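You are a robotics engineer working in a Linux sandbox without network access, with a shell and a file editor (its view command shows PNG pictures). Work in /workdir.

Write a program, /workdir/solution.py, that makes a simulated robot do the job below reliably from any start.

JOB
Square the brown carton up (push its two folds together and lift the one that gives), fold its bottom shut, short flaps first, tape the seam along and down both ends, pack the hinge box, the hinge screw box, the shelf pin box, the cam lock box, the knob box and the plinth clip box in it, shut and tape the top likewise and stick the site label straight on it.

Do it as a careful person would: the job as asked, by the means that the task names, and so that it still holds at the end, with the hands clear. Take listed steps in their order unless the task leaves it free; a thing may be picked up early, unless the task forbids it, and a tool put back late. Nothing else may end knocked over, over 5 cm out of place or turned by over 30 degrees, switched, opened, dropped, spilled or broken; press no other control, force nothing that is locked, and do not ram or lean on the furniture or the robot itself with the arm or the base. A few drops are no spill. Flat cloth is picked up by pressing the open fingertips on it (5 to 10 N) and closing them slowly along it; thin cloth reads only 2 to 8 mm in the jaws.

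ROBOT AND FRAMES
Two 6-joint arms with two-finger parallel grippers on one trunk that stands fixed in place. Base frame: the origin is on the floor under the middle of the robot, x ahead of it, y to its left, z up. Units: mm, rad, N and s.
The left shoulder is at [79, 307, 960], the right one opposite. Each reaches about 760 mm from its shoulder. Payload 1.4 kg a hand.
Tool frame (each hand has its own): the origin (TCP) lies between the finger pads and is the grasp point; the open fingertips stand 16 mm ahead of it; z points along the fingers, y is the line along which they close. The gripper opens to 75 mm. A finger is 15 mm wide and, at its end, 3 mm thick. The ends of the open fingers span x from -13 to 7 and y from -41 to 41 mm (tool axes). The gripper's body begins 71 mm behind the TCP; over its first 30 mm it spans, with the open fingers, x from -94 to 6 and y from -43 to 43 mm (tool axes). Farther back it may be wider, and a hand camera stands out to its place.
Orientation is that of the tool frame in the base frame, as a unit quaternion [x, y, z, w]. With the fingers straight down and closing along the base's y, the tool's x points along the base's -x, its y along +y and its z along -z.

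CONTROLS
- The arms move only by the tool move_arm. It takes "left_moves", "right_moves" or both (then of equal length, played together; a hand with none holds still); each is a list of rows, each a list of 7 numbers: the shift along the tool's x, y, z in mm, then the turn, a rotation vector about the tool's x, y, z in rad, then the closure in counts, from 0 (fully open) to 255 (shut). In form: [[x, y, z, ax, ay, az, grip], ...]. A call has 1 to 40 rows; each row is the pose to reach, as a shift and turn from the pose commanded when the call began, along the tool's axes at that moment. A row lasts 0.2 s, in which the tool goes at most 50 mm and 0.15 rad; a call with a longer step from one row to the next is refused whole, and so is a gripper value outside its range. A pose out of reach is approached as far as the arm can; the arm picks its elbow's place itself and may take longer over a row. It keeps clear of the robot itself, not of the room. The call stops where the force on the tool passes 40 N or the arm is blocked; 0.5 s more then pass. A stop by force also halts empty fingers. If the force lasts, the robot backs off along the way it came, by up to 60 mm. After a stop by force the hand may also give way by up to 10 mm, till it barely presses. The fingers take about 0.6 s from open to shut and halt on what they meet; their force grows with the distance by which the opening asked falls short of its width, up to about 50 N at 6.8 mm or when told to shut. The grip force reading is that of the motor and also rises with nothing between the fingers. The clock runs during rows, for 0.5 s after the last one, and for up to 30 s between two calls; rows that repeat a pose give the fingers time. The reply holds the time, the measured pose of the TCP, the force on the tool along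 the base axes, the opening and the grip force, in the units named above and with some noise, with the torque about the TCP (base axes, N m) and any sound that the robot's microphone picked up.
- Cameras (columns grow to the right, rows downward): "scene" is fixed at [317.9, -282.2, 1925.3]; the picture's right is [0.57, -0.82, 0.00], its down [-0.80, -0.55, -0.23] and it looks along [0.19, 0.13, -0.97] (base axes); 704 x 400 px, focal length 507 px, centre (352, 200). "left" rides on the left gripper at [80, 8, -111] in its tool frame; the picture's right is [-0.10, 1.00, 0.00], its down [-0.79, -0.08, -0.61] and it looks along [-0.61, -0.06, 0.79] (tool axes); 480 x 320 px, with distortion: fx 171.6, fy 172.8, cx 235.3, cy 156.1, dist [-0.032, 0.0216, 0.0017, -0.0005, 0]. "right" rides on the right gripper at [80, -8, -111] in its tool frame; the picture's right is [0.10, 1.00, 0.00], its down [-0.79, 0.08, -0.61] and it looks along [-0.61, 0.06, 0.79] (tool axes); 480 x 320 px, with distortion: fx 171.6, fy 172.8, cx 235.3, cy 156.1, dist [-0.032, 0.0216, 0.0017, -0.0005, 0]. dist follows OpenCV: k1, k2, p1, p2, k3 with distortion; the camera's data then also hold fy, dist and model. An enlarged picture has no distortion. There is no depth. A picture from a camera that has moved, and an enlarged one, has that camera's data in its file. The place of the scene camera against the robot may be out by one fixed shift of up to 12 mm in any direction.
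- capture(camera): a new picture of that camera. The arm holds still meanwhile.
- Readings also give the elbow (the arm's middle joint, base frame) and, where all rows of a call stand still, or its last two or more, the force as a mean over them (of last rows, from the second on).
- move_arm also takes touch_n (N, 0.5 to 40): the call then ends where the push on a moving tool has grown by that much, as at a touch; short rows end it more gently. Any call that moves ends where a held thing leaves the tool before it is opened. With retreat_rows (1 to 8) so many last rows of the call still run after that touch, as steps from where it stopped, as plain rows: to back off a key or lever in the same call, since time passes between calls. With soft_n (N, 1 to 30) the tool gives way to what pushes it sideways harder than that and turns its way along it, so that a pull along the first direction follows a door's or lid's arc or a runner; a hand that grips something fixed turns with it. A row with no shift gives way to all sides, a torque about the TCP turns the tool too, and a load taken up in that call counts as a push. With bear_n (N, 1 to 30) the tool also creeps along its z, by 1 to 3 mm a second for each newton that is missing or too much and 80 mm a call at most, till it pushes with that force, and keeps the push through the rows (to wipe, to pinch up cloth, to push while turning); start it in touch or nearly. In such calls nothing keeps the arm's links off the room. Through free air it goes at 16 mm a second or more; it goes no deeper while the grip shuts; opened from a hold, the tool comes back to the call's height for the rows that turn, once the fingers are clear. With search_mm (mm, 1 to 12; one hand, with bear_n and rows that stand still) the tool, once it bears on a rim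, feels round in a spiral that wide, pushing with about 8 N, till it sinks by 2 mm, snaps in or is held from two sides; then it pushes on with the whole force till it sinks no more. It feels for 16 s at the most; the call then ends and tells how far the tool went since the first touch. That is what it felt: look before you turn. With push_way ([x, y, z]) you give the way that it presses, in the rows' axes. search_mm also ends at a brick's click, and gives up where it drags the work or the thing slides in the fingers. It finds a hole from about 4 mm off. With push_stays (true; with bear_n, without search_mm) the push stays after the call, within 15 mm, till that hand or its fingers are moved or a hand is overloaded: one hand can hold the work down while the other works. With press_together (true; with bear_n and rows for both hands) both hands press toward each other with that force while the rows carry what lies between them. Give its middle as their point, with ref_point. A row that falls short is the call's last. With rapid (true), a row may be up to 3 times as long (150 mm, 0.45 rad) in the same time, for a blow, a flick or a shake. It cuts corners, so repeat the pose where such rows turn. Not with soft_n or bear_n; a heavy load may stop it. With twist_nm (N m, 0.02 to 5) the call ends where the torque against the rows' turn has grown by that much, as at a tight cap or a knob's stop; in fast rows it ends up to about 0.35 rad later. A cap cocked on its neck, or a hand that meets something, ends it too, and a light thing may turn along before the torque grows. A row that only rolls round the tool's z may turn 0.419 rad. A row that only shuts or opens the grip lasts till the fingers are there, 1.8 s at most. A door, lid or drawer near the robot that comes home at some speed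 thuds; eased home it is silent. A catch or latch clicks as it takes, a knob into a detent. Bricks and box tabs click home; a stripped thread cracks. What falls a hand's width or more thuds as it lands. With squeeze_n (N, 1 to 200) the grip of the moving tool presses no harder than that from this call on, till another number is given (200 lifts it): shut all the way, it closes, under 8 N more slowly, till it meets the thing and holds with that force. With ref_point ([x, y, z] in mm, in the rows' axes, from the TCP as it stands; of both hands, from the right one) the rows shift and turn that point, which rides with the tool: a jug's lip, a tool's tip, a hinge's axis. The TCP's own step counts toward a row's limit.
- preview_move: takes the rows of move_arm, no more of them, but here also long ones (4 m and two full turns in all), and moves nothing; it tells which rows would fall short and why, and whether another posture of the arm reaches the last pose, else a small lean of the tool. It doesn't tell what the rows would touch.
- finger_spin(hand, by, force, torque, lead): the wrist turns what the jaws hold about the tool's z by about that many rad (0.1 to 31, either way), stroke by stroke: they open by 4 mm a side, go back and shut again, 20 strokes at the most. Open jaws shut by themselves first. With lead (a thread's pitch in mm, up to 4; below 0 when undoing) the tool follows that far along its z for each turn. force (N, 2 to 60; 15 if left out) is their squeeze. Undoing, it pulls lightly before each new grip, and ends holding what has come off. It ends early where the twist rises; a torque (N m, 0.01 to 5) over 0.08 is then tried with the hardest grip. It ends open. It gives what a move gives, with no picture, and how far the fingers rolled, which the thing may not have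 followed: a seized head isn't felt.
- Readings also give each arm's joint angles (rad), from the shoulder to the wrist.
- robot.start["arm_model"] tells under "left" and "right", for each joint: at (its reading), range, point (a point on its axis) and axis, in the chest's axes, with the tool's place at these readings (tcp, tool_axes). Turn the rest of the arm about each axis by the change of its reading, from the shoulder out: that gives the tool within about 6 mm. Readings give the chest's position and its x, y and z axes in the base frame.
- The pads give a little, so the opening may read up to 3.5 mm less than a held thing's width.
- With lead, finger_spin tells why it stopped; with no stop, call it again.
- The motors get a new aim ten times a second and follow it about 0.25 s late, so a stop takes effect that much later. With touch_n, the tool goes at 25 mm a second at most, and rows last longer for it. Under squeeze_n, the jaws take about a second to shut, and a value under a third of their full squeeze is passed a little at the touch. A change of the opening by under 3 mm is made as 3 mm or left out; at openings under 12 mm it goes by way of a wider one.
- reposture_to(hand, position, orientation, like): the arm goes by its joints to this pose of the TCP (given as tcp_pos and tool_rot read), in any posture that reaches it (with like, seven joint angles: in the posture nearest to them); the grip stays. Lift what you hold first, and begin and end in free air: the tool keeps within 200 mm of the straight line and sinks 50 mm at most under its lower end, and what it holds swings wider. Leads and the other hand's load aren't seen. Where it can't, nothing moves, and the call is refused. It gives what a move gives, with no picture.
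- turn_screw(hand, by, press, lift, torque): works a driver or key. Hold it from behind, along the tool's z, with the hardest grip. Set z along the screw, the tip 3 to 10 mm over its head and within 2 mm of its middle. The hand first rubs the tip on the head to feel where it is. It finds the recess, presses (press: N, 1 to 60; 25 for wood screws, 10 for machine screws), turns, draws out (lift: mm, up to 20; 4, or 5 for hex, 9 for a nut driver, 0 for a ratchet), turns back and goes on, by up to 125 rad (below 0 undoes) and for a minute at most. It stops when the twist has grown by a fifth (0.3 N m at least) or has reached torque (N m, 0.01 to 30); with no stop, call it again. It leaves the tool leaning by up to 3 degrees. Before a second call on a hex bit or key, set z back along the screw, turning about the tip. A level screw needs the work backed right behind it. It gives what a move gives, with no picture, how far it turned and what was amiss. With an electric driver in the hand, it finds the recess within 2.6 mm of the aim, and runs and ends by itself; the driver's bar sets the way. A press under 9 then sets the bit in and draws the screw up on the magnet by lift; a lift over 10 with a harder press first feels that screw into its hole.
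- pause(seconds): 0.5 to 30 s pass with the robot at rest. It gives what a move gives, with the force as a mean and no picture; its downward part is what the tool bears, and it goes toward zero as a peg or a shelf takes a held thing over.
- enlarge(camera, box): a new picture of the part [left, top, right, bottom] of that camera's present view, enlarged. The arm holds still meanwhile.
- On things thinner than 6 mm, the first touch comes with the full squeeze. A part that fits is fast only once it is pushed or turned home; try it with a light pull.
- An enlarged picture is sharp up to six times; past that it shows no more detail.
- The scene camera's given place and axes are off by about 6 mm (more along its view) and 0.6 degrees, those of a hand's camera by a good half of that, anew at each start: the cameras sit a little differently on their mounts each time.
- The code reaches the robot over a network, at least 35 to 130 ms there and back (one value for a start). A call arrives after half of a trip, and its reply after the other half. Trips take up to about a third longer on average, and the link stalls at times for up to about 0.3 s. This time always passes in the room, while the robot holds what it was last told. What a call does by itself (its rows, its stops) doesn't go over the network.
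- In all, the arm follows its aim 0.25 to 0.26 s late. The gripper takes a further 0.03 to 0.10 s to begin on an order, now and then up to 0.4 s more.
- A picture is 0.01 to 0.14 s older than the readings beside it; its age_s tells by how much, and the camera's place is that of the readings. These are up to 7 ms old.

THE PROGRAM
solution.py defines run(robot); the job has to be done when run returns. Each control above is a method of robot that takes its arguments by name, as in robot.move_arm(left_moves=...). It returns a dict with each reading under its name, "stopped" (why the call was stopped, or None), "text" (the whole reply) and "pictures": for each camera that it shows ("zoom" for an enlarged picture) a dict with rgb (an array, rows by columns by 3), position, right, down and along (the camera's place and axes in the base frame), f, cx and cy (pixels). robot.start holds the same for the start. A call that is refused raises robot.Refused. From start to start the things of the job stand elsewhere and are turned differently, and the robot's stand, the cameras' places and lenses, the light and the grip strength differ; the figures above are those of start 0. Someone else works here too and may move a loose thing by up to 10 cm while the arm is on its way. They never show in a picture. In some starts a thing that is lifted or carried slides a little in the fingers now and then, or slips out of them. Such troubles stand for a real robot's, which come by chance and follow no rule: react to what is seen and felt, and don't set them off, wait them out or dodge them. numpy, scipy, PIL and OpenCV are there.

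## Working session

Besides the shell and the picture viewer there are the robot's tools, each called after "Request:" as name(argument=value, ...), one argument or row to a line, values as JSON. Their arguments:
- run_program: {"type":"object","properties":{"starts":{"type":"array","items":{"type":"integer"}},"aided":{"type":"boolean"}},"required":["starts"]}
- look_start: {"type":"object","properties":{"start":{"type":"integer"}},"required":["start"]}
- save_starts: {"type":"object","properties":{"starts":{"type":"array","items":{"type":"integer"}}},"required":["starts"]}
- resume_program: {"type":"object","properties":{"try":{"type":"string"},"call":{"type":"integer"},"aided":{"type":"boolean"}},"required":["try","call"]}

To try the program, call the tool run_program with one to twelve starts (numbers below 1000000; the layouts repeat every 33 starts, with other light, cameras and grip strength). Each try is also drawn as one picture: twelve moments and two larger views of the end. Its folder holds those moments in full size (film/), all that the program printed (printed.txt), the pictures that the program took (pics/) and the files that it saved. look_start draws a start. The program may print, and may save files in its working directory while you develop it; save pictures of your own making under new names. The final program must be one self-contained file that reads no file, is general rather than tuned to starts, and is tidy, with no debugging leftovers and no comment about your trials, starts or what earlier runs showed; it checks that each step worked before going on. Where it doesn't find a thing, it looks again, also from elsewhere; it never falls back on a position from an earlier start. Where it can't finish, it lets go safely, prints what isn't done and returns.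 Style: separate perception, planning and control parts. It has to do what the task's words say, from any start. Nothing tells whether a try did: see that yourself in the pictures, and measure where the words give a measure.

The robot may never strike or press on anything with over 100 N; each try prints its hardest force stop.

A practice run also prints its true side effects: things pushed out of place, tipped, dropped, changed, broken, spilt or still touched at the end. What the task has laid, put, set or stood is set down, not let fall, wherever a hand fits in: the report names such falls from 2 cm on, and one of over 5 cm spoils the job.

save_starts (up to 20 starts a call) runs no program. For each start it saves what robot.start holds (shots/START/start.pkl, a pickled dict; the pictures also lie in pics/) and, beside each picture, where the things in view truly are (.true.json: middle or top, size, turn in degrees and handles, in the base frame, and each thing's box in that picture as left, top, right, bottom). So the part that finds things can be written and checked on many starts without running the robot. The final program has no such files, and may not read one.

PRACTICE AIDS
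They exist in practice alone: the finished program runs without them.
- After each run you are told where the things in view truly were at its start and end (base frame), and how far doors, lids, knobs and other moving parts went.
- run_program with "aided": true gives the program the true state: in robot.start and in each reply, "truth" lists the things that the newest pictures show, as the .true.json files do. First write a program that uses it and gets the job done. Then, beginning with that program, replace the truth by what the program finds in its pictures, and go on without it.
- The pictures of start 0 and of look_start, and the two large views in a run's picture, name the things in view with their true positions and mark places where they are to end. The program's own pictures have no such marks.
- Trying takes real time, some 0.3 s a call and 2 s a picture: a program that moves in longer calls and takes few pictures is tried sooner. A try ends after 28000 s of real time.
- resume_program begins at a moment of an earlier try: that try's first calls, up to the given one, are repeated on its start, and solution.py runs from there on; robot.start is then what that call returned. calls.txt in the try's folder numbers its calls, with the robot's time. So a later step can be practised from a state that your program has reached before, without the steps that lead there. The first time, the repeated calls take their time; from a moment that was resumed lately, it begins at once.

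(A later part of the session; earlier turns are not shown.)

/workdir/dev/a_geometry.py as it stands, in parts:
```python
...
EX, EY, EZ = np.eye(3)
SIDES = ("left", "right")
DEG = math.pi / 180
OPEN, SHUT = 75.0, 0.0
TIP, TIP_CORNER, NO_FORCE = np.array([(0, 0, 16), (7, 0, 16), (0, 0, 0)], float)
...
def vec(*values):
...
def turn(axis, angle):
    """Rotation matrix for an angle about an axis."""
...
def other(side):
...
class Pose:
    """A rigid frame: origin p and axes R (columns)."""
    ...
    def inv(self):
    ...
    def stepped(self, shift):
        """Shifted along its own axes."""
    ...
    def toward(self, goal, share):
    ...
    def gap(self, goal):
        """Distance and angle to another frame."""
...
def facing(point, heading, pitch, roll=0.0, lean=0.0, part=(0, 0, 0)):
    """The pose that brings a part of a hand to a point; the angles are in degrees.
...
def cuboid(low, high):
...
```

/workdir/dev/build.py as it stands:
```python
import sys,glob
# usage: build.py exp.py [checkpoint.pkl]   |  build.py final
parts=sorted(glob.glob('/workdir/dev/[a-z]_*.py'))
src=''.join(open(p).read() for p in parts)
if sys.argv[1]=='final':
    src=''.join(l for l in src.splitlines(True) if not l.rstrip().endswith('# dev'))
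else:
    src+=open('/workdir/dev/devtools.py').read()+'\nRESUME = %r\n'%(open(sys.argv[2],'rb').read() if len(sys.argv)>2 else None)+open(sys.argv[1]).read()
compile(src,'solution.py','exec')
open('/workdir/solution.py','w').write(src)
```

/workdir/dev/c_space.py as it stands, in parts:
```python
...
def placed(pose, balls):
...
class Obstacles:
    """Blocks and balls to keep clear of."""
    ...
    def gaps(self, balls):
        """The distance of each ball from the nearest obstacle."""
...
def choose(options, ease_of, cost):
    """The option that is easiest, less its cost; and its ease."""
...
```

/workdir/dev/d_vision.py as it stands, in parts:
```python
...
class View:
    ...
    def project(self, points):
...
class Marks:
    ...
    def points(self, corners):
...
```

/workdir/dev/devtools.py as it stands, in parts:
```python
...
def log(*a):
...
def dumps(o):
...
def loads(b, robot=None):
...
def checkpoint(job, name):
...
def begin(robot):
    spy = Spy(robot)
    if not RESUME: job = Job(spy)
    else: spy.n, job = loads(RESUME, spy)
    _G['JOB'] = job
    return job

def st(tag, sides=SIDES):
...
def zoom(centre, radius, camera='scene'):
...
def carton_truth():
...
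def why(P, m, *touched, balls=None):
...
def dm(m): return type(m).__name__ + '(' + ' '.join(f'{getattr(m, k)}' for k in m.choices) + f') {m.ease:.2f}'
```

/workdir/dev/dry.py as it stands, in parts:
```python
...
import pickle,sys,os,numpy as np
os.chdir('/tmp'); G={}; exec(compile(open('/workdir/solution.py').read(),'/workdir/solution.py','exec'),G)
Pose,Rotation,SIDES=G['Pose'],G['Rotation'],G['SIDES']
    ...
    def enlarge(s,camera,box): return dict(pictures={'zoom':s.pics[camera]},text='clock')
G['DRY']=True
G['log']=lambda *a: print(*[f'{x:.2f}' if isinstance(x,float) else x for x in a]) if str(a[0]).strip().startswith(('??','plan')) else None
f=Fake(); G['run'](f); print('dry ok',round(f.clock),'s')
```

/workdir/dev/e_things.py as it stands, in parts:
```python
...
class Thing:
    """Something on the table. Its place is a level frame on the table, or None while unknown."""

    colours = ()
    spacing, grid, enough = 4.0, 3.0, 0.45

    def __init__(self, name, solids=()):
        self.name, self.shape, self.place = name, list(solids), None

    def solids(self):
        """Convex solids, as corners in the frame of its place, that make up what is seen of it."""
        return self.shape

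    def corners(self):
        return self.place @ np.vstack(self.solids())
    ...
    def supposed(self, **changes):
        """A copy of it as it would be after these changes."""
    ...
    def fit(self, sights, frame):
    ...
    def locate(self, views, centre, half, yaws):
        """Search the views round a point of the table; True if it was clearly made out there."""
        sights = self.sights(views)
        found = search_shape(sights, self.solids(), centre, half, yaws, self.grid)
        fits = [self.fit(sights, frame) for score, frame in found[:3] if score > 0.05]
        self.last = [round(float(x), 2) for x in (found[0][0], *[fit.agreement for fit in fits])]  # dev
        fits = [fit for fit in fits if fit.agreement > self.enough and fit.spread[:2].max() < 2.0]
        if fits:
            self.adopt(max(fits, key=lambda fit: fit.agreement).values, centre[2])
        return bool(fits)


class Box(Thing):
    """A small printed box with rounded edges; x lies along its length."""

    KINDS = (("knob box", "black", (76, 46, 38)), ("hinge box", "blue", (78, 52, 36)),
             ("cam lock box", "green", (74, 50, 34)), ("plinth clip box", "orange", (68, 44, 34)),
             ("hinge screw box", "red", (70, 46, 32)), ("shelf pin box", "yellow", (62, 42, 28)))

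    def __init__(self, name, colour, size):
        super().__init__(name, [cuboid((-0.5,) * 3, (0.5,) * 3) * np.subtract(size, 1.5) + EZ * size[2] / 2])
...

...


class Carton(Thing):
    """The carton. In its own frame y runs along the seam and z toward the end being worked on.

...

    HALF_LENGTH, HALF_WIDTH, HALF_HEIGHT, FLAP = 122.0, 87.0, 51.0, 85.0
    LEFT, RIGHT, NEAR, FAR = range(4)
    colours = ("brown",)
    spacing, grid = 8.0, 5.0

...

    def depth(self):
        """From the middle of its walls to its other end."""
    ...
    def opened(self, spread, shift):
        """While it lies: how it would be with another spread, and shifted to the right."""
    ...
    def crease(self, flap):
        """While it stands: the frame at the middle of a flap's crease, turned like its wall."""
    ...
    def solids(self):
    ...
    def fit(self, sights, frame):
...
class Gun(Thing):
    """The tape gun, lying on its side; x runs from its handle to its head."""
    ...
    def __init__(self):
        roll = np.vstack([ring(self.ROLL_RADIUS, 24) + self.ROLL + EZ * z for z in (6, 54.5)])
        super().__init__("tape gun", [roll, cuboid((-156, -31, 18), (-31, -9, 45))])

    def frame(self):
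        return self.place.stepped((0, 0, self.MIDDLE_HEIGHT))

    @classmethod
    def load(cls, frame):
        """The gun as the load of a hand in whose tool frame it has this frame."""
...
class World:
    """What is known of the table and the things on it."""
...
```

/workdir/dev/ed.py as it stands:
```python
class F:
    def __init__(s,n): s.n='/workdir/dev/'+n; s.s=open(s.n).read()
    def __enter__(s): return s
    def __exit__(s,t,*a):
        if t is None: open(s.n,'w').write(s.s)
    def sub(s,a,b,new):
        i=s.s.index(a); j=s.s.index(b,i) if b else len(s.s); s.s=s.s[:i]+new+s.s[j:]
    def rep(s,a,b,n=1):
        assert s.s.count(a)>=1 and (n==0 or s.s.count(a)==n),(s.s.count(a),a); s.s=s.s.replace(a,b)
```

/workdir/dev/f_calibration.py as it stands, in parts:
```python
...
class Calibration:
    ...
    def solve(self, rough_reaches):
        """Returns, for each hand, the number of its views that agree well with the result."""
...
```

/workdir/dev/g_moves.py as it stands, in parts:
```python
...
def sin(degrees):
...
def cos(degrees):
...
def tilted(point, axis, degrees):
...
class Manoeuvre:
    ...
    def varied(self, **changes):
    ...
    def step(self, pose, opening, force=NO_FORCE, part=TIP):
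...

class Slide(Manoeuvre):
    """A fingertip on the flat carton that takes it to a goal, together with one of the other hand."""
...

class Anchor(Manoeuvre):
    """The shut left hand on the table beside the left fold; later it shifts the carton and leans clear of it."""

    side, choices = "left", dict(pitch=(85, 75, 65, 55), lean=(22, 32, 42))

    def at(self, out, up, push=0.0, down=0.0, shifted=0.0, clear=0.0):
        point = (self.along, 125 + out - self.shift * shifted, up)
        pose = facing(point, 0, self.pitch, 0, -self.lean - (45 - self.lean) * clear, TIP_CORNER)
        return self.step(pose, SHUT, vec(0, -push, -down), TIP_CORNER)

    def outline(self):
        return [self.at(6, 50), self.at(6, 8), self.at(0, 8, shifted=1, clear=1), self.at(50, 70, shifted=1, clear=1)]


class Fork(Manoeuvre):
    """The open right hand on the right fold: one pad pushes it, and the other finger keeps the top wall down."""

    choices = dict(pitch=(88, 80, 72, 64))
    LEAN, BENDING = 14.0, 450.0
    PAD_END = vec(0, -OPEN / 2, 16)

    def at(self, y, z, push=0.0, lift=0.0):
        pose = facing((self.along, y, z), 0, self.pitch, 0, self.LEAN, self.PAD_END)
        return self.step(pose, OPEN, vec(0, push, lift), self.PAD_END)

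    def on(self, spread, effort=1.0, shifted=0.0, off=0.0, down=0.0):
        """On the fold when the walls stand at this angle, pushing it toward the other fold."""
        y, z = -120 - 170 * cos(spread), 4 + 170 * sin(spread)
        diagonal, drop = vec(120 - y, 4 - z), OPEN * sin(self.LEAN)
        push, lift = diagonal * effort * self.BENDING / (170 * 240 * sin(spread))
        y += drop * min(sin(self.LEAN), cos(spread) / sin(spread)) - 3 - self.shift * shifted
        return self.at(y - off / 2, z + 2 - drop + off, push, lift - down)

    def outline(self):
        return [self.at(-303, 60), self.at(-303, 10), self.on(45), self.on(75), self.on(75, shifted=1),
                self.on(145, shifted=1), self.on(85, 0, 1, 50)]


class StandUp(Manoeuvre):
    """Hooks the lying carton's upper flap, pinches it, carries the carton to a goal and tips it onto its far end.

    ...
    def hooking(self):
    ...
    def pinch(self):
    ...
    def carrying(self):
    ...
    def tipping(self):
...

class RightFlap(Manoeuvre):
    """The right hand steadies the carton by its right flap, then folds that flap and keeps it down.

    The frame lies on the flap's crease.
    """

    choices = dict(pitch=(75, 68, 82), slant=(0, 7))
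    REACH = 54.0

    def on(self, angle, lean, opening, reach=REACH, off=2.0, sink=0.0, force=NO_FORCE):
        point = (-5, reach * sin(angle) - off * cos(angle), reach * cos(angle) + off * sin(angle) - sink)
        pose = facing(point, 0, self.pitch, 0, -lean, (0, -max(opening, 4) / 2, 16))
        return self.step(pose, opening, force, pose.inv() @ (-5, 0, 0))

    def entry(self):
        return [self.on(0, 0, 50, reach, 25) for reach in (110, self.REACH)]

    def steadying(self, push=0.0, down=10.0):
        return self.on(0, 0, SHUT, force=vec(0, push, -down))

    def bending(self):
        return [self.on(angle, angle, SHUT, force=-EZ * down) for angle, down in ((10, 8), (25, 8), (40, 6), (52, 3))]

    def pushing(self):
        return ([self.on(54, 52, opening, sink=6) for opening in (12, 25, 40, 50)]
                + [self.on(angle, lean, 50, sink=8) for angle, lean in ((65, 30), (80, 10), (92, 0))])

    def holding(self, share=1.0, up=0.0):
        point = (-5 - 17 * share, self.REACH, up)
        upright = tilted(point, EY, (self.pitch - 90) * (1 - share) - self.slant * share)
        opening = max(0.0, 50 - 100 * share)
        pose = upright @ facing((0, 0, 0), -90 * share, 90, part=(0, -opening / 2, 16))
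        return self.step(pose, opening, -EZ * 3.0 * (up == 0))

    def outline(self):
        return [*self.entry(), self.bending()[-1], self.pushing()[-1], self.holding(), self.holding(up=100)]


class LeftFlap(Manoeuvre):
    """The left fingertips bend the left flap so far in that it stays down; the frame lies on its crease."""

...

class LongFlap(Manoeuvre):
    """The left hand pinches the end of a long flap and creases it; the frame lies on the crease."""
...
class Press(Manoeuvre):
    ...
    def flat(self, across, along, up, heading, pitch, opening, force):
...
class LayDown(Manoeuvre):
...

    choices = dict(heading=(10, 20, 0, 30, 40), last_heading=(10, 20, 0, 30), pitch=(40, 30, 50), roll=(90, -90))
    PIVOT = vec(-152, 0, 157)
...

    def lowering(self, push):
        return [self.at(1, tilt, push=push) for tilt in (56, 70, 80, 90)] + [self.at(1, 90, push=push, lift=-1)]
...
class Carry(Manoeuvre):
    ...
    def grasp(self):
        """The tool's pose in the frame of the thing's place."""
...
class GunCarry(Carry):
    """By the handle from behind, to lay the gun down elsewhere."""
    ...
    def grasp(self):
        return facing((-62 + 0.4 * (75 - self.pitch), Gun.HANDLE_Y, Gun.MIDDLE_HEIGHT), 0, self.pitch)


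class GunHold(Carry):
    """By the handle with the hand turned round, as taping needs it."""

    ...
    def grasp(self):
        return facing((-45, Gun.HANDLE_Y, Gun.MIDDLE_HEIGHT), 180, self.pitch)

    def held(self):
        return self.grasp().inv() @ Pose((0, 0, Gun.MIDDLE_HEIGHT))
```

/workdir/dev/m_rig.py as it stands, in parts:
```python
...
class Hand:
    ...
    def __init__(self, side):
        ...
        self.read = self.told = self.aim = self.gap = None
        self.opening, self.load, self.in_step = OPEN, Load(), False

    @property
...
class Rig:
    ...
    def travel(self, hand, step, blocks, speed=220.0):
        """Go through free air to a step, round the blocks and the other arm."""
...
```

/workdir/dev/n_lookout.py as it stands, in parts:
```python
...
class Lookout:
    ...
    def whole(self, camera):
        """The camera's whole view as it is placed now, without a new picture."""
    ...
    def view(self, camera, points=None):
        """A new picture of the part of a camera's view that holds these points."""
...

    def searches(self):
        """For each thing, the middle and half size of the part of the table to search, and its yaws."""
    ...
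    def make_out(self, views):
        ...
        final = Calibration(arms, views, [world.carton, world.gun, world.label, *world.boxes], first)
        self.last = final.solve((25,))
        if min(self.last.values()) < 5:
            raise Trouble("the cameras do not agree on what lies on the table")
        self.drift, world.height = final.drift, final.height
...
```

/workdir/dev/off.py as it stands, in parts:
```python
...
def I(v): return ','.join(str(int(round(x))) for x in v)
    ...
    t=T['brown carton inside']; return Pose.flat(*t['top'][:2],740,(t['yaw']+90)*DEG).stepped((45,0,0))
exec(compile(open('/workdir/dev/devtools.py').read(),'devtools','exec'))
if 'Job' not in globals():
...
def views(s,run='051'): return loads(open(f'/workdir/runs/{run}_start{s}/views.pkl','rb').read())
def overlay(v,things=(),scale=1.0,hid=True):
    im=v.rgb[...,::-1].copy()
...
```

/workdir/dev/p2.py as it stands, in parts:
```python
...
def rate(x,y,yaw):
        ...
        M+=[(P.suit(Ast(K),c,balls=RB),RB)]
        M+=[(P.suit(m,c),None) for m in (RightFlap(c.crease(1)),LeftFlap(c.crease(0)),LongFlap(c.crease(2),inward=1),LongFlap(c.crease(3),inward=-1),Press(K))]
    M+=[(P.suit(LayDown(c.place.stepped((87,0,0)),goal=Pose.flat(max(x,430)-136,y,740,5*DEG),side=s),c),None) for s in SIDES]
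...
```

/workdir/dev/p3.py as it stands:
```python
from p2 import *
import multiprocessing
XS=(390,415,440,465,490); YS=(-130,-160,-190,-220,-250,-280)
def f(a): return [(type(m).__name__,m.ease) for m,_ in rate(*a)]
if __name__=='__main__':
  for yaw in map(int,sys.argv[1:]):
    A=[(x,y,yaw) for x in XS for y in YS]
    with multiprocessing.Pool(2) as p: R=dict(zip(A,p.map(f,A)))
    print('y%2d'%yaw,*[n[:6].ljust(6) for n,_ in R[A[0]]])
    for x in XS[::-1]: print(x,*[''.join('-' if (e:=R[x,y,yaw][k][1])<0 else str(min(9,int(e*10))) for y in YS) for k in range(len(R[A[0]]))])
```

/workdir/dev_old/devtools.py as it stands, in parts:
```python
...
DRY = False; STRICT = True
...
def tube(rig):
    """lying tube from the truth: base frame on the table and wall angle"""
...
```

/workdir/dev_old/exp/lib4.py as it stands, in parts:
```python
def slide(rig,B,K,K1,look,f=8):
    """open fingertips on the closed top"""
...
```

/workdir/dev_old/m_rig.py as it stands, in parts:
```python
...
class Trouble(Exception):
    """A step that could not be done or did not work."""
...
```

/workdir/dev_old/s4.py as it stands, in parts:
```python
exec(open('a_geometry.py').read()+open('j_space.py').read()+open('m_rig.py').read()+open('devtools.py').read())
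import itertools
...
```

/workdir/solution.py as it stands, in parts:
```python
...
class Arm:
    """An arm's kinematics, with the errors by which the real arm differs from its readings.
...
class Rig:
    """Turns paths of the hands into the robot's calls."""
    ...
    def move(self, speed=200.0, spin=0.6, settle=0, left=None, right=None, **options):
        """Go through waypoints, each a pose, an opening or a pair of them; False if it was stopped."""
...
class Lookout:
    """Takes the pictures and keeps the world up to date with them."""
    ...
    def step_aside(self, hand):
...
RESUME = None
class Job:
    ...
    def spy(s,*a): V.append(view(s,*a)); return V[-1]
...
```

```bash
cd /workdir/dev; python3 - <<'E'
from ed import F
with F('g_moves.py') as f:
    f.sub('class RightFlap(','class LongFlap(','''class RightFlap(Manoeuvre):
    """The right hand steadies the carton by its right flap, then folds it; the frame lies on its crease."""

    choices = dict(pitch=(75, 68, 61))
    REACH = 54.0

    def on(self, angle, lean, opening, reach=REACH, off=2.0, sink=0.0, force=NO_FORCE):
        point = (-5, reach * sin(angle) - off * cos(angle), reach * cos(angle) + off * sin(angle) - sink)
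        pose = facing(point, 0, self.pitch, 0, -lean, (0, -max(opening, 4) / 2, 16))
        return self.step(pose, opening, force, pose.inv() @ (-5, 0, 0))

    def entry(self):
        return [self.on(0, 0, 50, reach, 25) for reach in (108, self.REACH)]

    def steadying(self, push=0.0, down=10.0):
        return self.on(0, 0, SHUT, force=vec(0, push, -down))

    def bending(self):
        return [self.on(angle, angle, SHUT, force=-EZ * down) for angle, down in ((10, 8), (25, 8), (40, 6), (52, 3))]

    def pushing(self):
        return ([self.on(54, 52, opening, sink=6) for opening in (12, 25, 40, 50)]
                + [self.on(angle, lean, 50, sink=8) for angle, lean in ((65, 30), (80, 10), (100, 0))])

    def leaving(self):
        return [self.on(75, 0, 50), self.on(35, 0, 50, 75)]

    def outline(self):
        return [*self.entry(), self.bending()[-1], self.pushing()[-1], *self.leaving()]


class LeftFlap(Manoeuvre):
    """The left fingertips fold the left flap, then back its wall; the frame lies on its crease."""

    side, choices = "left", dict(pitch=(42, 35, 28, 21), heading=(-85, -75))
    FOLDING = ((-4, 65, 0, 0), (12, 63, 3.5, 1), (35, 57, 4, 2), (55, 42, 3, 3), (64, 20, 1.5, 4), (62, 0, 0, 4))

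    def at(self, inward, up, push=0.0, down=0.0):
        pitch = np.interp(inward, (35, 60), (min(25, self.pitch), self.pitch))
        return self.step(facing((0, -inward, up), self.heading, pitch), SHUT, vec(0, -push, -down))

    def folding(self):
        """Rows of how far inward and up the fingertips are, and how hard they push inward and down."""
        return [*self.FOLDING, (60, 6 - 60 * sin(self.pitch - 6), -1, 4)]

    def leaving(self):
        return [self.at(60, 20), self.at(40, 50), self.at(-25, 40)]

    def backing(self):
        return [self.at(-25, -15), self.at(-5, -15)]

    def outline(self):
        return [self.at(-30, 65), *(self.at(*row) for row in self.folding()[2:]), *self.backing()]


class Straddle(Manoeuvre):
    """Astride a short wall, the right hand squeezes its flap so far in that it stays down.

    The frame lies on the crease, and inward is the sign of the way along y into the carton.
    """

    choices = dict(pitch=(80, 73, 66, 59))
    # inward, up, opening, downward force
    SQUEEZING = ((40, 24, 70, 1), (44, 0, 70, 5), (38, -24, 66, 7), (36, -26, 42, 7), (24, -28, 28, 6), (14, -28, 17, 4))
    LEAVING = ((25, -26, 40, 0), (38, -20, 70, 0), (40, 10, 70, 0), (36, 60, 70, 0))

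    def at(self, inward, up, opening, down=0.0):
        tip = vec(0, self.inward * opening / 2, 16)
        pose = facing((-8, self.inward * inward, up), 0, self.pitch, 0, 18 * self.inward, tip)
        return self.step(pose, opening, -EZ * down, tip)

    def outline(self):
        return [self.at(*row) for row in (self.LEAVING[-1], self.SQUEEZING[2], self.SQUEEZING[-1])]


class HoldDown(Manoeuvre):
    """The shut right hand, turned along the seam, keeps the right flap down; the frame lies on its crease."""

    choices = dict(slant=(0, 8), pitch=(100, 92, 84))

    def at(self, up, down=0.0):
        pose = tilted((self.slant - 22, 52 - up / 3, up), EY, -self.slant) @ facing((0, 0, 0), -90, self.pitch)
        return self.step(pose, SHUT, -EZ * down)

    def outline(self):
        return [self.at(60), self.at(0, 4), self.at(100)]


''')
    f.sub('    choices = dict(heading=(10, 20, 0, 30, 40)','    def lowering(','''    choices = dict(pitch=(80, 70, 60, 50, 40), last_pitch=(80, 70, 60, 50), lean=(48, 58, 68))
    PIVOT = vec(-152, 0, 157)

    def at(self, share, tilt, height=None, off=0.0, push=0.0, lift=0.0):
        sign, frame = 1 if self.side == "left" else -1, self.frame.toward(self.goal, share)
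        x, _, z = turn(EY, tilt * DEG) @ self.PIVOT
        pitch, corner = self.pitch + (self.last_pitch - self.pitch) * share, vec(7, sign * OPEN / 2, 16)
        pose = facing((x, (124 + off) * sign, height or z), 0, pitch, 0, -sign * self.lean, corner)
        return Step(frame @ pose, OPEN, frame.R @ (0, -sign * push, lift), corner)

    def lifting(self, push):
        return [self.at(*row, push=push, lift=0.6) for row in ((0.1, 15), (0.4, 25, 222), (0.7, 38, 230), (1, 52, 232))]

''')
with F('p2.py') as f:
    f.rep("LeftFlap(c.crease(0)),","LeftFlap(c.crease(0)),Straddle(c.crease(0),inward=-1),HoldDown(c.crease(1)) if c.other_end_shut else Straddle(c.crease(1),inward=1),"); f.rep('k//7','k//9')
with F('p3.py') as f:
    f.rep('YS=(-130,-160,-190,-220,-250,-280)','YS=(-190,-220,-250,-280,-310)'); f.rep('n[:6].ljust(6)','n[:5].ljust(5)')
E
export OMP_NUM_THREADS=1; time timeout 560 python3 p3.py 15 21 27
```

```text
y15 Strok Ast   Right LeftF Strad Strad LongF LongF Press Strok Ast   Right LeftF Strad HoldD LongF LongF Press LayDo LayDo
490 99999 ---3- 99999 99999 99999 99999 99999 99999 999-- 99999 ----- 99999 99999 99999 99999 99999 99999 9995- 99999 99999
465 99999 --117 99999 99999 99999 99999 99999 99999 99991 99999 --0-3 99999 99999 99999 99999 99999 78999 99999 99999 99999
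440 99999 -0266 99999 99999 99999 99999 99999 99999 99999 99999 -1464 99999 99999 99999 99999 99999 59999 99999 99999 99997
415 99999 -2589 99999 99999 99999 99999 99999 99999 99999 99999 --599 99999 99999 99999 99999 99999 23799 99999 99999 99993
390 99999 -2799 99999 99999 99999 99999 99999 99999 99999 99999 -0499 99999 99999 99999 99999 99999 --369 99999 99999 99993
y21 Strok Ast   Right LeftF Strad Strad LongF LongF Press Strok Ast   Right LeftF Strad HoldD LongF LongF Press LayDo LayDo
490 99999 14889 99983 99999 99999 99993 99999 99999 99999 99999 26879 99999 99999 99999 99999 99999 99999 99999 99999 99997
465 99999 36999 99999 99999 99999 99998 99999 99999 99999 99999 07999 99999 99999 99999 99999 99999 89999 99999 99999 99997
440 99999 39999 99999 99999 99999 99999 99999 99999 99999 99999 16999 99999 99999 99999 99999 99999 56999 99999 99999 99995
415 99999 38999 99999 99999 99999 99999 99999 99999 99999 99999 48999 99999 99999 99999 99999 99999 01579 99999 99999 99993
390 99999 49999 99999 99999 99999 99999 99999 99999 99999 33333 89999 99999 99999 99999 99999 89999 --045 99999 99999 99992
y27 Strok Ast   Right LeftF Strad Strad LongF LongF Press Strok Ast   Right LeftF Strad HoldD LongF LongF Press LayDo LayDo
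490 99999 99999 985-- 99999 99999 996-- 99999 99999 99999 99999 89999 99999 99999 99999 99999 99999 99999 99999 99999 9992-
465 99999 99999 99985 99999 99999 99960 99999 99999 99999 99999 99999 99999 99999 99999 99999 99999 99999 99999 99999 9992-
440 99999 99999 99999 99999 99999 99995 99999 99999 99999 99999 99999 99999 99999 99999 99999 99999 23799 99999 99999 9992-
415 99999 99999 99999 99999 99999 99997 99999 99999 99999 99997 99999 99999 99999 99999 99999 99999 --256 99999 99999 9992-
390 99999 99999 99999 99999 99999 99999 99999 99999 99999 ----- 99999 99999 99999 99999 99999 ----- ----- 66778 99999 9981-
real	0m14.800s
user	0m23.575s
sys	0m0.197s
```

```bash
cd /workdir/dev
python3 - <<'E'
from ed import F
with F('g_moves.py') as f:
    f.sub('class Anchor(','class StandUp(','''class Anchor(Manoeuvre):
    """The shut left hand on the table beside the left fold; later it shifts the carton and leans clear of it."""

    side, choices = "left", dict(pitch=(85, 75, 65, 55), lean=(22, 32, 42))

    def at(self, out, up, push=0.0, down=0.0, shifted=0.0, clear=0.0):
        clear = max(clear, np.interp(self.spread, (70, 100), (0, 1)))
        point = (self.along, 125 + out - self.shift * shifted, up)
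        pose = facing(point, 0, self.pitch, 0, -self.lean - (45 - self.lean) * clear, TIP_CORNER)
        return self.step(pose, SHUT, vec(0, -push, -down), TIP_CORNER)

    def shifting(self):
        return [self.at(0, 0, 2, 2), self.at(0, 5, 3), self.at(0, 5, 3, 0, 0.8, 0.3), self.at(0, 5, 3, 0, 1, 1),
                self.at(0, 0, 2, 5, 1, 1)]

    def leaving(self):
        return [self.at(out, up, shifted=1, clear=1) for out, up in ((0, 0), (8, 20), (60, 75), (150, 130))]

    def outline(self):
        return [self.at(10, 50), self.at(5, 8), self.at(0, 8, shifted=1, clear=1), *self.leaving()[1:]]


class Fork(Manoeuvre):
    """The open right hand on the right fold: one pad pushes it, and the other finger keeps the top wall down."""

    choices = dict(pitch=(88, 80, 72, 64, 56))
    LEAN = 14.0
    PAD_END = vec(7, -OPEN / 2, 16)

    @staticmethod
    def force(spread):
        """Sideways and upward: the push toward the other fold that bends the walls at this angle."""
        torque = min(450.0, 120 + 7 * spread)
        return vec(240 + 170 * cos(spread), -170 * sin(spread)) * torque / (170 * 240 * sin(spread))

    def at(self, y, z, push=0.0, lift=0.0):
        pose = facing((self.along - 7, y, z), 0, self.pitch, 0, self.LEAN, self.PAD_END)
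        return self.step(pose, OPEN, vec(0, push, lift), self.PAD_END)

    def on(self, spread, effort=1.0, shifted=0.0, off=0.0, down=0.0):
        drop, (push, lift) = OPEN * sin(self.LEAN), self.force(spread) * effort
        y = -123 - 170 * cos(spread) + drop * min(sin(self.LEAN), cos(spread) / sin(spread)) - self.shift * shifted
        return self.at(y - min(off, 15), 6 + 170 * sin(spread) - drop + off, push, lift - down)

    def entry(self):
        if self.spread < Carton.STILL_FLAT / DEG:
            return [self.at(-303, 60), self.at(-303, 8)]
        return [self.on(self.spread, 0, off=off) for off in (50, 8)]

    def outline(self):
        return [*self.entry(), self.on(max(self.spread, 45)), self.on(75), self.on(75, shifted=1),
                self.on(145, shifted=1), self.on(85, 0, 1, 50)]


''')
with F('e_things.py') as f:
    f.rep('''    LEFT, RIGHT, NEAR, FAR = range(4)
''','''    LEFT, RIGHT, NEAR, FAR = range(4)
    STILL_FLAT = 10 * DEG
''')
with F('n_lookout.py') as f:
    f.rep('''        self.last = final.solve((25,))
        if min(self.last.values()) < 5:
''','''        if min(final.solve((25,)).values()) < 5:
''')
    f.rep('''    def searches(self):''','''    def shows(self, camera, point):
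        wide = self.whole(camera)
        return (wide.pose.inv() @ point)[2] > 60 and np.all(np.abs(wide.project(point) / wide.size - 0.5) < 0.5)

    def views_of(self, points):
        """New pictures of these points from each camera that has them in view."""
        return [self.view(camera, points) for camera in self.wide if self.shows(camera, points.mean(0))]

    def find(self, thing):
        """Locate a thing anew: where it was, then farther round, then with the hands looking from elsewhere."""
        corners, place = thing.corners(), thing.place
        near, far = (cuboid(corners.min(0) - (reach, reach, 0), corners.max(0) + (reach, reach, 0)) for reach in (30, 140))
        if thing.locate(self.views_of(near), place.p, (25, 25), place.yaw + vec(0, -6, 6) * DEG):
            return
        for stage in range(3):
            for hand in self.rig.hands.values():
                if stage and not hand.busy:
                    self.look_from_elsewhere(hand, corners.mean(0), stage)
            if thing.locate(self.views_of(far), place.p, (140, 140), place.yaw + thing.turns):
                return
        raise Trouble(f"the {thing.name} is not to be seen")

    def look_from_elsewhere(self, hand, point, stage):
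        glance = Glance(Pose(point), side=hand.side, camera=self.seats[hand.side], distance=200 + 80 * stage)
        blocks = self.world.blocks()
        glance = glance.suited({hand.side: hand.arm}, Obstacles(blocks, self.rig.hands[other(hand.side)].balls()))
        if glance.ease > 0.2:
            self.rig.travel(hand, Step(glance.outline()[0].pose), blocks)

    def searches(self):''')
with F('e_things.py') as f:
    f.rep('''    spacing, grid, enough = 4.0, 3.0, 0.45
''','''    spacing, grid, enough = 4.0, 3.0, 0.45
    turns = np.arange(-48, 49, 8) * DEG
''')
    f.rep('''("shelf pin box", "yellow", (62, 42, 28)))
''','''("shelf pin box", "yellow", (62, 42, 28)))
    turns = np.arange(-90, 90, 15) * DEG
''')
with F('m_rig.py') as f:
    f.rep('''        self.opening, self.load, self.in_step = OPEN, Load(), False
''','''        self.opening, self.load, self.in_step, self.busy = OPEN, Load(), False, False
''')
with F('g_moves.py') as f:
    f.rep('class Slide(','''class Glance(Manoeuvre):
    """A hand's camera looks at the origin of the frame from that hand's side of the table."""

    choices = dict(slope=(50, 35, 65), bearing=(55, 35, 75, 15, 95, -5))

    def outline(self):
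        bearing = -self.bearing if self.side == "left" else self.bearing
        camera = facing((0, 0, 0), bearing, self.slope, 90).stepped((0, 0, -self.distance))
        return [self.step(camera @ self.camera.inv(), OPEN)]


class Slide(''')
E
cat > h_planner.py <<'E'


# ======================================================================================
# Planning: where to do what
# ======================================================================================

class Planner:
    """Suits the manoeuvres to the world and picks the places for them."""

    GOOD = 0.45
    WORK_X, WORK_Y, WORK_YAW = 460.0, -255.0, 22 * DEG

    def __init__(self, arms, world):
        self.arms, self.world = arms, world

    def suit(self, manoeuvre, *touched, balls=None):
        return manoeuvre.suited(self.arms, Obstacles(self.world.blocks(*touched), balls))

    def supposing(self, **things):
        """A planner for the world as it would be with these things changed."""
        world = copy.copy(self.world)
        vars(world).update(things)
        return Planner(self.arms, world)

    def room_round(self, balls, *touched):
        """The least distance of some balls from what stands on the table."""
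        return Obstacles(self.world.blocks(*touched)[1:]).gaps(balls).min()

    def places(self, xs, ys, yaws):
        return [Pose.flat(x, y, self.world.height, yaw) for x, y, yaw in itertools.product(xs, ys, yaws)]

    def squaring(self, *gone):
        """The anchor and the fork that open the carton where it lies, and the ease of it all."""
        carton = self.world.carton
        base = carton.base()

        @functools.cache
        def after_shift(shift):
            swept = np.vstack([carton.opened(spread * DEG, shift).balls() for spread in (75, 145)])
            room = self.room_round(swept, carton, *gone) / 12
            return room if room < 0 else min(room, self.standing_up(carton.opened(88 * DEG, shift)).ease)

        @functools.cache
        def suited(kind, shift, along):
            return self.suit(kind(base, shift=shift, along=along, spread=carton.spread / DEG), carton, *gone)

        def ease_of(option):
            found = min(after_shift(option[0]), ((base @ (option[1], 125, 0))[0] - self.world.edge - 15) / 10)
            for kind in (Anchor, Fork):
                found = found - 1 if found < 0 else min(found, suited(kind, *option).ease)
            return found

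        options = itertools.product((0, 25, 50, 75, 100), (0, -18, 18, -32, 32))
        best, found = choose(options, ease_of, lambda option: option[0] / 500 + abs(option[1]) / 300)
        return suited(Anchor, *best), suited(Fork, *best), found

    def making_room(self):
        """Where the gun and then the flat carton have to go for the squaring; None for each that may stay."""
        carton, gun = self.world.carton, self.world.gun
        if self.squaring()[2] > self.GOOD:
            return None, None

        def ease_of(place):
            moved = carton.supposed(place=place)
            if place is carton.place:
                return min(self.GOOD, self.squaring(gun)[2]) / self.GOOD
            found = min(self.room_round(moved.balls(), carton, gun) / 10, (place.p[0] - self.world.edge - 95) / 10)
            found = found if found < 0 else min(found, *(slide.ease for slide in self.sliding(place, gun)))
            found = found if found < 0 else min(found, self.supposing(carton=moved).squaring(gun)[2])
            return min(self.GOOD, found) / self.GOOD

        x, y, _ = carton.place.p
        places = self.places(x + vec(0, -35, 35, -70, 70, 100), y + vec(0, -25, -50, 25, 50),
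                             {carton.place.yaw, np.clip(carton.place.yaw, -3 * DEG, 8 * DEG)})
        place, _ = choose([carton.place, *places], ease_of,
                          lambda place: 0.1 * (place is not carton.place) + carton.place.gap(place)[0] / 500)
        later = self.supposing(carton=carton.supposed(place=place))
        blocked = later.squaring()[2] < 0.8 * min(self.GOOD, later.squaring(gun)[2])
        blocked |= place is not carton.place and Obstacles(gun.blocks()).gaps(later.world.carton.balls()).min() < 8
        return self.gun_aside(later) if blocked else None, None if place is carton.place else place

    def sliding(self, goal, *gone):
        carton = self.world.carton
        return [self.suit(Slide(carton.place, goal=goal, side=side), carton, *gone) for side in SIDES]

    def carrying_gun(self, goal):
        """The manoeuvre that lays the gun down at a goal; its ease takes in the room that the gun has there."""
        gun = self.world.gun
        balls = Gun.load(gun.supposed(place=goal).frame()).balls
        room = min(self.room_round(balls, gun) / 15, (balls[:, 0].min() - self.world.edge + 25) / 20)
        if room < 0:
            return GunCarry(gun.place, ease=room - 1)
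        carry = self.suit(GunCarry(gun.place, goal=goal), gun)
        return carry.varied(ease=min(room, carry.ease))

    def gun_aside(self, later):
        gun = self.world.gun

        def ease_of(place):
            moved = gun.supposed(place=place)
            found = min(self.carrying_gun(place).ease, later.room_round(Gun.load(moved.frame()).balls, gun) / 15)
            found = found if found < 0 else min(found, later.supposing(gun=moved).squaring()[2])
            return min(self.GOOD, found) / self.GOOD

        x, y, _ = gun.place.p
        places = self.places(x + vec(0, -50, 40, -100), y - vec(30, 60, 90, 120), vec(15, 0, -15) * DEG)
        return choose(places, ease_of, lambda place: np.dot(gun.place.gap(place), (1 / 500, 0.2)))[0]

    def work_place(self):
        """Where to stand the carton: near the place that suits both arms best, and clear of everything."""
        world = self.world
        standing = world.carton.supposed(lying=False, spread=math.pi / 2, place=Pose()).balls()
        obstacles = Obstacles(world.blocks(world.carton)[1:] + world.gun.supposed(place=world.gun.home).blocks())

        def ease_of(place):
            return min(1, obstacles.gaps(placed(place, standing)).min() / 30, (place.p[0] - world.edge - 100) / 20)

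        places = self.places(self.WORK_X + np.arange(-45, 31, 15), self.WORK_Y + np.arange(-45, 46, 15), [self.WORK_YAW])
        return choose(places, ease_of, lambda place: math.dist(place.p[:2], (self.WORK_X, self.WORK_Y)) / 100)[0]

    def standing_up(self, carton):
        edge = carton.place.stepped((carton.depth(), -85 * math.cos(carton.spread), 0))
        length = carton.depth() + Carton.HALF_HEIGHT + Carton.FLAP
        goal = self.work_place().stepped((-Carton.HALF_WIDTH, 0, 0))
        return self.suit(StandUp(edge, goal=goal, length=length), carton)
E
python3 - <<'E'
from ed import F
with F('e_things.py') as f:
    f.rep('''(-31, -9, 45))])
''','''(-31, -9, 45))])
        self.taken_from = None

    @property
    def home(self):
        return self.taken_from or self.place
''')
E
cat > p1.py <<'E'
from off import *
import multiprocessing
W=loads(open('layouts.pkl','rb').read()); arms={s:Arm(s) for s in SIDES}; W[9].edge=200
for w in W.values(): w.gun.taken_from=None
def pl(p): return '-' if p is None else f'{I(p.p[:2])}/{p.yaw/DEG:.0f}'
def f(s):
    w=W[s]; P=Planner(arms,w); t=time.time(); g,c=P.making_room(); out=f'{s} gun {pl(w.gun.place)}>{pl(g)} carton {pl(w.carton.place)}>{pl(c)} {time.time()-t:.0f}s '
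    w.gun.taken_from=w.gun.place; w.gun.place=g or w.gun.place; w.carton.place=c or w.carton.place
    a,f,e=P.squaring(); u=P.standing_up(w.carton.opened(88*DEG,a.shift))
    return out+' '.join([f'{e:.2f} sh{a.shift} al{a.along} work {pl(P.work_place())}',*[dm(m)+' '+why(P,m,w.carton)+' |' for m in (a,f,u) if m.ease<.45]])
if __name__=='__main__':
    with multiprocessing.Pool(2) as p:
        for l in p.imap(f,list(map(int,sys.argv[1:])) or list(W)): print(l,flush=True)
E
export OMP_NUM_THREADS=1; timeout 560 python3 p1.py
```

```text
0 gun 567,-662/2>- carton 545,-355/0>- 1s 0.81 sh75 al0 work 490,-285/22
1 gun 434,-490/-24>- carton 381,-180/-3>- 2s 0.70 sh50 al0 work 460,-255/22
2 gun 596,-574/24>- carton 502,-322/14>- 2s 0.86 sh50 al-18 work 475,-255/22
3 gun 620,-622/-8>- carton 524,-350/4>- 1s 0.95 sh50 al0 work 475,-270/22
4 gun 501,-590/12>- carton 477,-303/-0>- 2s 0.86 sh25 al-32 work 460,-255/22
5 gun 536,-568/-16>- carton 495,-264/3>- 1s 0.70 sh100 al-18 work 460,-255/22
6 gun 459,-584/20>- carton 444,-298/-10>- 1s 0.91 sh75 al-18 work 460,-255/22
7 gun 457,-511/1>- carton 411,-205/-0>- 1s 0.86 sh50 al0 work 460,-255/22
8 gun 548,-508/-16>548,-538/-15 carton 488,-220/21>- 6s 0.91 sh50 al0 work 460,-255/22
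9 gun 448,-601/5>448,-631/-15 carton 443,-313/1>443,-338/1 14s 0.91 sh75 al-32 work 460,-255/22
10 gun 518,-652/8>- carton 495,-355/-0>- 1s 0.95 sh75 al-32 work 460,-285/22
11 gun 527,-522/19>- carton 487,-207/13>- 2s 0.97 sh50 al-32 work 460,-255/22
12 gun 578,-556/-8>578,-586/-15 carton 544,-259/26>- 5s 0.83 sh75 al-32 work 475,-255/22
13 gun 422,-616/0>- carton 395,-305/-0>395,-330/-0 11s 0.79 sh100 al-18 work 460,-255/22
14 gun 566,-646/32>- carton 528,-313/-10>- 1s 0.97 sh100 al0 work 475,-255/22
15 gun 470,-514/0>- carton 445,-205/-0>- 1s 0.97 sh75 al-32 work 460,-255/22
16 gun 566,-658/24>566,-688/15 carton 534,-343/19>- 5s 0.38 sh25 al-32 work 460,-285/22 Fork(56) 0.38 step0 joints -32,70,33,64,34,-43 |
17 gun 422,-664/0>- carton 456,-343/-8>456,-343/-3 6s 0.48 sh100 al-18 work 460,-270/22
18 gun 450,-585/14>450,-615/15 carton 331,-268/-7>366,-293/-7 16s 0.49 sh0 al0 work 460,-255/22
19 gun 572,-538/16>572,-598/15 carton 500,-283/20>- 9s 0.91 sh50 al0 work 460,-255/22
```

```bash
cd /workdir/dev; cat > p_skills.py <<'E'


# ======================================================================================
# Control: the steps of the job
# ======================================================================================

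class Skill:
    """What all steps of the job have in common."""

    def __init__(self, job):
        self.job, self.rig, self.world, self.eyes, self.planner = job, job.rig, job.world, job.eyes, job.planner
        self.carton, self.gun, self.left, self.right = job.world.carton, job.world.gun, job.rig.left, job.rig.right

    def begin(self, manoeuvre):
        log('plan', dm(manoeuvre))  # dev
        if manoeuvre.ease < 0:
            raise Trouble(f"the {manoeuvre.side} hand has no room for its work")
        self.rig.travel(self.rig.hands[manoeuvre.side], manoeuvre.outline()[0], self.world.blocks())
        return manoeuvre

    def approach(self, thing, *manoeuvres):
        """Go to where the manoeuvres begin, look at the thing once more and shift them to match."""
        before = thing.place
        for manoeuvre in manoeuvres:
            self.begin(manoeuvre)
        stood = [hand.aim for hand in self.rig.hands.values()]
        self.eyes.find(thing)
        shift, angle = before.gap(thing.place)
        if shift > 12 or angle > 6 * DEG or stood != [hand.aim for hand in self.rig.hands.values()]:
            raise Trouble(f"the {thing.name} is not where it was")
        return [each.varied(frame=thing.place @ before.inv() @ each.frame) for each in manoeuvres]

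    def look_at_carton(self, spread=1.0, flaps=3.0, **expected):
        """Locate the carton, whose spread and flaps may differ by so many degrees from what is expected."""
        vars(self.carton).update(expected, doubt=np.append(spread, np.broadcast_to(flaps, 4)) * DEG)
        self.eyes.find(self.carton)
        self.carton.doubt = np.minimum(self.carton.doubt, 3 * DEG)
        carton_truth()  # dev

    def carry(self, carry, width, load, squeeze):
        """From the beginning of a carrying manoeuvre: take hold of the thing and lift it."""
        hand = self.rig.hands[carry.side]
        self.rig.move(120, settle=1, **{hand.side: [carry.at(carry.frame, up, carry.opening) for up in (40, 0)]})
        self.rig.move(settle=4, squeeze_n=squeeze, **{hand.side: SHUT})
        if abs(hand.gap - width) > 6:
            self.rig.move(**{hand.side: [OPEN] * 3 + [carry.at(carry.frame, carry.rise, OPEN)]})
            raise Trouble("the fingers did not close on it as they should")
        hand.load = load


class Squarer(Skill):
    """Opens the flat carton into a square tube."""

    def square(self):
        if self.carton.spread < Carton.STILL_FLAT:
            self.make_room()
        for furthest in (143, 149, 155):
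            anchor, fork, _ = self.planner.squaring()
            fork, anchor = self.approach(self.carton, fork, anchor)
            self.rig.move(80, left=[anchor.at(5, 10), anchor.at(4, 3), anchor.at(0, 2), anchor.at(0, 0, down=8)],
                          right=fork.entry())
            if self.carton.spread < Carton.STILL_FLAT:
                self.pop(anchor, fork)
            self.overbend(anchor, fork, furthest)
            self.look_at_carton(spread=15)
            if self.carton.spread > 82 * DEG:
                return
        raise Trouble("the carton springs back")

    def make_room(self):
        gun_place, carton_place = self.planner.making_room()
        if gun_place:
            self.job.taper.lay_gun(gun_place)
        if carton_place:
            left, right = self.approach(self.carton, *self.planner.sliding(carton_place))
            for rows in (((0, 0), (0, 0, 6)), ((0.5, 0, 6), (1, 0, 6)), ((1, 0), (1, 50))):
                self.rig.move(60, left=[left.at(*row) for row in rows], right=[right.at(*row) for row in rows])
            self.look_at_carton()

    def bend(self, anchor, fork, spreads, **state):
        pushes = [max(0.0, fork.force(spread)[0] - 1.5) for spread in spreads]
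        self.rig.move(80, settle=2, left=[anchor.at(0, 0, push, 8, **state) for push in pushes],
                      right=[fork.on(spread, shifted=state.get("shifted", 0), down=1) for spread in spreads])

    def pop(self, anchor, fork):
        """Push the two folds together, harder each time, and lift the right one till it gives."""
        for push in (12, 18, 24):
            self.rig.move(50, right=[fork.at(-301, 3), fork.at(-290, 3)])
            self.rig.move(60, settle=3, left=anchor.at(0, 0, push - 2, 8),
                          right=[fork.at(-290, 3, push), fork.at(-287, 25, push, -push / 20)])
            st('pop'); peek()  # dev
            self.bend(anchor, fork, (20, 30, 40))
            st('40'); peek()  # dev
            miss = fork.frame.R.T @ (self.right.at @ Fork.PAD_END - fork.on(40).pose @ Fork.PAD_END)
            log('   miss', miss)  # dev
            if -14 < miss[1] < 17:
                vars(self.carton).update(vars(self.carton.opened(40 * DEG, 0)))
                return
            self.rig.move(80, left=anchor.at(0, 0, 0, 8), right=[fork.at(-292, 25), fork.at(-305, 20)])
        raise Trouble("the carton does not open")

    def overbend(self, anchor, fork, furthest):
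        """Bend the walls well past square, since they spring back."""
        spread = max(75.0, self.carton.spread / DEG)
        self.bend(anchor, fork, np.linspace(self.carton.spread / DEG, spread, 5))
        st('75'); peek()  # dev
        vars(self.carton).update(vars(self.carton.opened(88 * DEG, fork.shift)))
        self.rig.move(60, left=anchor.shifting(), right=[fork.on(spread, 0.8, share) for share in (0, 0, 0.8, 1, 1)])
        st('shift'); peek()  # dev
        self.bend(anchor, fork, (90, 100, 108), shifted=1, clear=1)
        st('108'); peek()  # dev
        self.rig.move(150, left=[anchor.at(0, 0, 0, 5, 1, 1), *anchor.leaving()], right=fork.on(108, 0.4, 1, down=6))
        self.rig.move(80, settle=8, right=[fork.on(each, 0.4, 1, down=3) for each in np.linspace(115, furthest, 4)])
        st('over'); peek()  # dev
        self.rig.move(80, right=[fork.on(each, 0, 1, off) for each, off in ((135, 0), (120, 0), (105, 2), (90, 8), (85, 50))])


class Turner(Skill):
    """Stands the carton up and lays it down."""

    def stand_up(self):
        plan, = self.approach(self.carton, self.planner.standing_up(self.carton))
        self.rig.move(100, right=plan.entry() + plan.hooking())
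        self.rig.move(20, settle=4, squeeze_n=25, right=plan.pinch())
        st('pinch', ['right']); peek()  # dev
        if not 1.5 < self.right.gap < 7:
            self.rig.move(100, right=[40.0, *plan.hooking()[::-1], *plan.entry()[::-1]])
            raise Trouble("the fingers missed the flap")
        self.rig.move(120, settle=3, right=plan.carrying())
        st('hang', ['right']); peek()  # dev
        self.rig.move(60, right=plan.tipping())
        st('tipped', ['right']); peek()  # dev
        self.rig.move(80, right=[40.0, plan.leaving()])
        self.look_at_carton(8, 10, lying=False, place=plan.goal.stepped((Carton.HALF_WIDTH, 0, 0)))


class Taper(Skill):
    """Handles the tape gun."""

    HANDLE_WIDTH = 22.0

    def lay_gun(self, goal):
        carry, = self.approach(self.gun, self.planner.carrying_gun(goal))
        self.gun.taken_from = self.gun.home
        self.carry(carry, self.HANDLE_WIDTH, Gun.load(carry.held()), 200)
        self.rig.move(80, settle=2, right=[carry.at(place, up, SHUT) for place, up in ((carry.frame, 18), (goal, 18), (goal, 0))])
        st('laid', ['right'])  # dev
        self.right.load = Load()
        self.rig.move(right=[carry.at(goal, 0, SHUT), *[carry.opening] * 3, carry.at(goal, carry.rise, carry.opening)])
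        self.gun.place = goal
        self.eyes.find(self.gun)
E
cat > z_job.py <<'E'


class Job:
    def __init__(self, robot):
        self.rig, self.world = Rig(robot), World()
        self.eyes = Lookout(self.rig, self.world)
        self.planner = Planner({side: hand.arm for side, hand in self.rig.hands.items()}, self.world)
        self.equip()

    def equip(self):
        self.squarer, self.turner, self.taper = Squarer(self), Turner(self), Taper(self)
E
python3 - <<'E'
from ed import F
with F('g_moves.py') as f:
    f.rep('''Gun.MIDDLE_HEIGHT), 0, self.pitch)
''','''Gun.MIDDLE_HEIGHT), 0, self.pitch)

    def held(self):
        return self.grasp().inv() @ Pose((0, 0, Gun.MIDDLE_HEIGHT))
''')
    f.rep('class GunHold(Carry)','class GunHold(GunCarry)')
    f.rep('''180, self.pitch)

    def held(self):
        return self.grasp().inv() @ Pose((0, 0, Gun.MIDDLE_HEIGHT))
''','''180, self.pitch)
''')
with F('e_things.py') as f:
    f.rep('''        self.last = [round(float(x), 2) for x in (found[0][0], *[fit.agreement for fit in fits])]  # dev
''','''        last = [round(float(x), 2) for x in (found[0][0], *[fit.agreement for fit in fits])]; was = self.place  # dev
''')
    f.rep('''        return bool(fits)
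''','''        seen(self, was, views, last, fits)  # dev
        return bool(fits)
''')
with F('devtools.py') as f:
    f.rep("    else: spy.n, job = loads(RESUME, spy)\n","    else: spy.n, job = loads(RESUME, spy); job.equip()\n")
    f.s+='''
PEEK = True; SAVE = True
def peek(centre=None, radius=230):
    if PEEK and not DRY:
        c = JOB.world.carton; v = zoom(c.place.p + (0, 0, 100) if centre is None else centre, radius); carton_truth()
        cv2.imwrite(f'peek_{JOB.rig.robot.n:04d}.jpg', v.rgb[..., ::-1])
def overlay(v,things=(),scale=1.0,hid=True):
    im=v.rgb[...,::-1].copy()
    if hid: im[v.hidden>0.5]=(im[v.hidden>0.5]*0.7+np.array([70,0,70])).clip(0,255)
    for t in things:
        if t.place:
            for s in t.solids():
                p=v.project(t.place@s)
                if np.abs(p).max()<5000: cv2.polylines(im,[cv2.convexHull((p*8).round().astype(np.int32))],True,(0,255,0),1,cv2.LINE_AA,3)
    return cv2.resize(im,None,fx=scale,fy=scale,interpolation=cv2.INTER_AREA)
def seen(t, was, views, last, fits):
    extra = f' spread {t.spread / DEG:.0f} flaps {I(t.flaps / DEG)}' if isinstance(t, Carton) else ''
    text = f'  saw {t.name} by {"".join(v.camera[0] for v in views)} {last} ' + (f'at {I(t.place.p[:2])}/{t.place.yaw / DEG:.0f} moved {I(t.place.p[:2] - was.p[:2])}/{(t.place.yaw - was.yaw) / DEG:.1f}{extra}' if fits else 'FAILED')
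    if 'JOB' not in _G: return print(text)
    n = JOB.rig.robot.n; log(f'[{n}]' + text)
    if SAVE:
        cv2.imwrite(f'saw_{n:04d}.jpg', np.hstack([overlay(v, [t], 320 / v.size[1]) for v in views]))
        slim = [copy.copy(v) for v in views]
        for v in slim: vars(v).pop('tone', None)
        open(f'saw_{n:04d}.pkl', 'wb').write(dumps((t.supposed(place=was), slim)))
def stages(robot, *names):
    job = begin(robot)
    try:
        for name in names:
            eval('job.' + name); checkpoint(job, re.sub(r'\\W', '', name.split('.')[-1]))
    except Trouble as e: log('TROUBLE', e)
'''
with F('off.py') as f: f.sub('def overlay',None,'')
with F('dry.py') as f:
    f.rep("G['DRY']=True","""G['DRY']=True
def survey(s):
    w=G['loads'](open('/workdir/dev/layouts.pkl','rb').read())[int(sys.argv[1])]
    for a,b in zip((s.world.carton,s.world.gun,s.world.label,s.world.card,*s.world.boxes),(w.carton,w.gun,w.label,w.card,*w.boxes)): a.place=b.place
    s.world.edge=round(w.edge/50-.3)*50
    for h in (s.rig.right,s.rig.left): s.step_aside(h)
    s.world.surveyed=True
G['Lookout'].survey=survey; G['Lookout'].find=lambda *a,**k: None""")
    f.rep("G={}; exec(compile(open('/workdir/solution.py').read(),","G={}; import re; src=open('/workdir/solution.py').read(); i=src.index('    def approach(self, thing'); src=src[:i]+re.sub(r'if [^\\n]*\\.gap [^\\n]*:','if 0:',src[i:]); exec(compile(src,")
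    f.rep("('??','plan')","('??','plan','TROUBLE')")
E
cat > exp/a.py <<'E'
def run(robot): stages(robot,'eyes.survey()','squarer.square()','turner.stand_up()')
E
python3 build.py exp/a.py; for s in 0 18; do timeout 200 python3 dry.py $s; done
```

```text
plan Fork(56) 0.94
plan Anchor(55 22) 0.81
TROUBLE the carton does not open
dry ok 49 s
plan GunCarry(75) 1.00
plan Slide(80 10 -40) 1.00
plan Slide(80 10 0) 1.00
plan Fork(88) 1.00
plan Anchor(65 22) 0.95
TROUBLE the carton does not open
dry ok 63 s
```

```bash
cd /workdir/dev; sed -i "s/exec(compile(src,/src=src.replace('if -14 < miss[1] < 17','if 1'); exec(compile(src,/" dry.py; timeout 200 python3 dry.py 7
```

```text
plan Fork(72) 0.97
plan Anchor(85 22) 0.86
plan StandUp(30 70 -90) 1.00
dry ok 56 s
```

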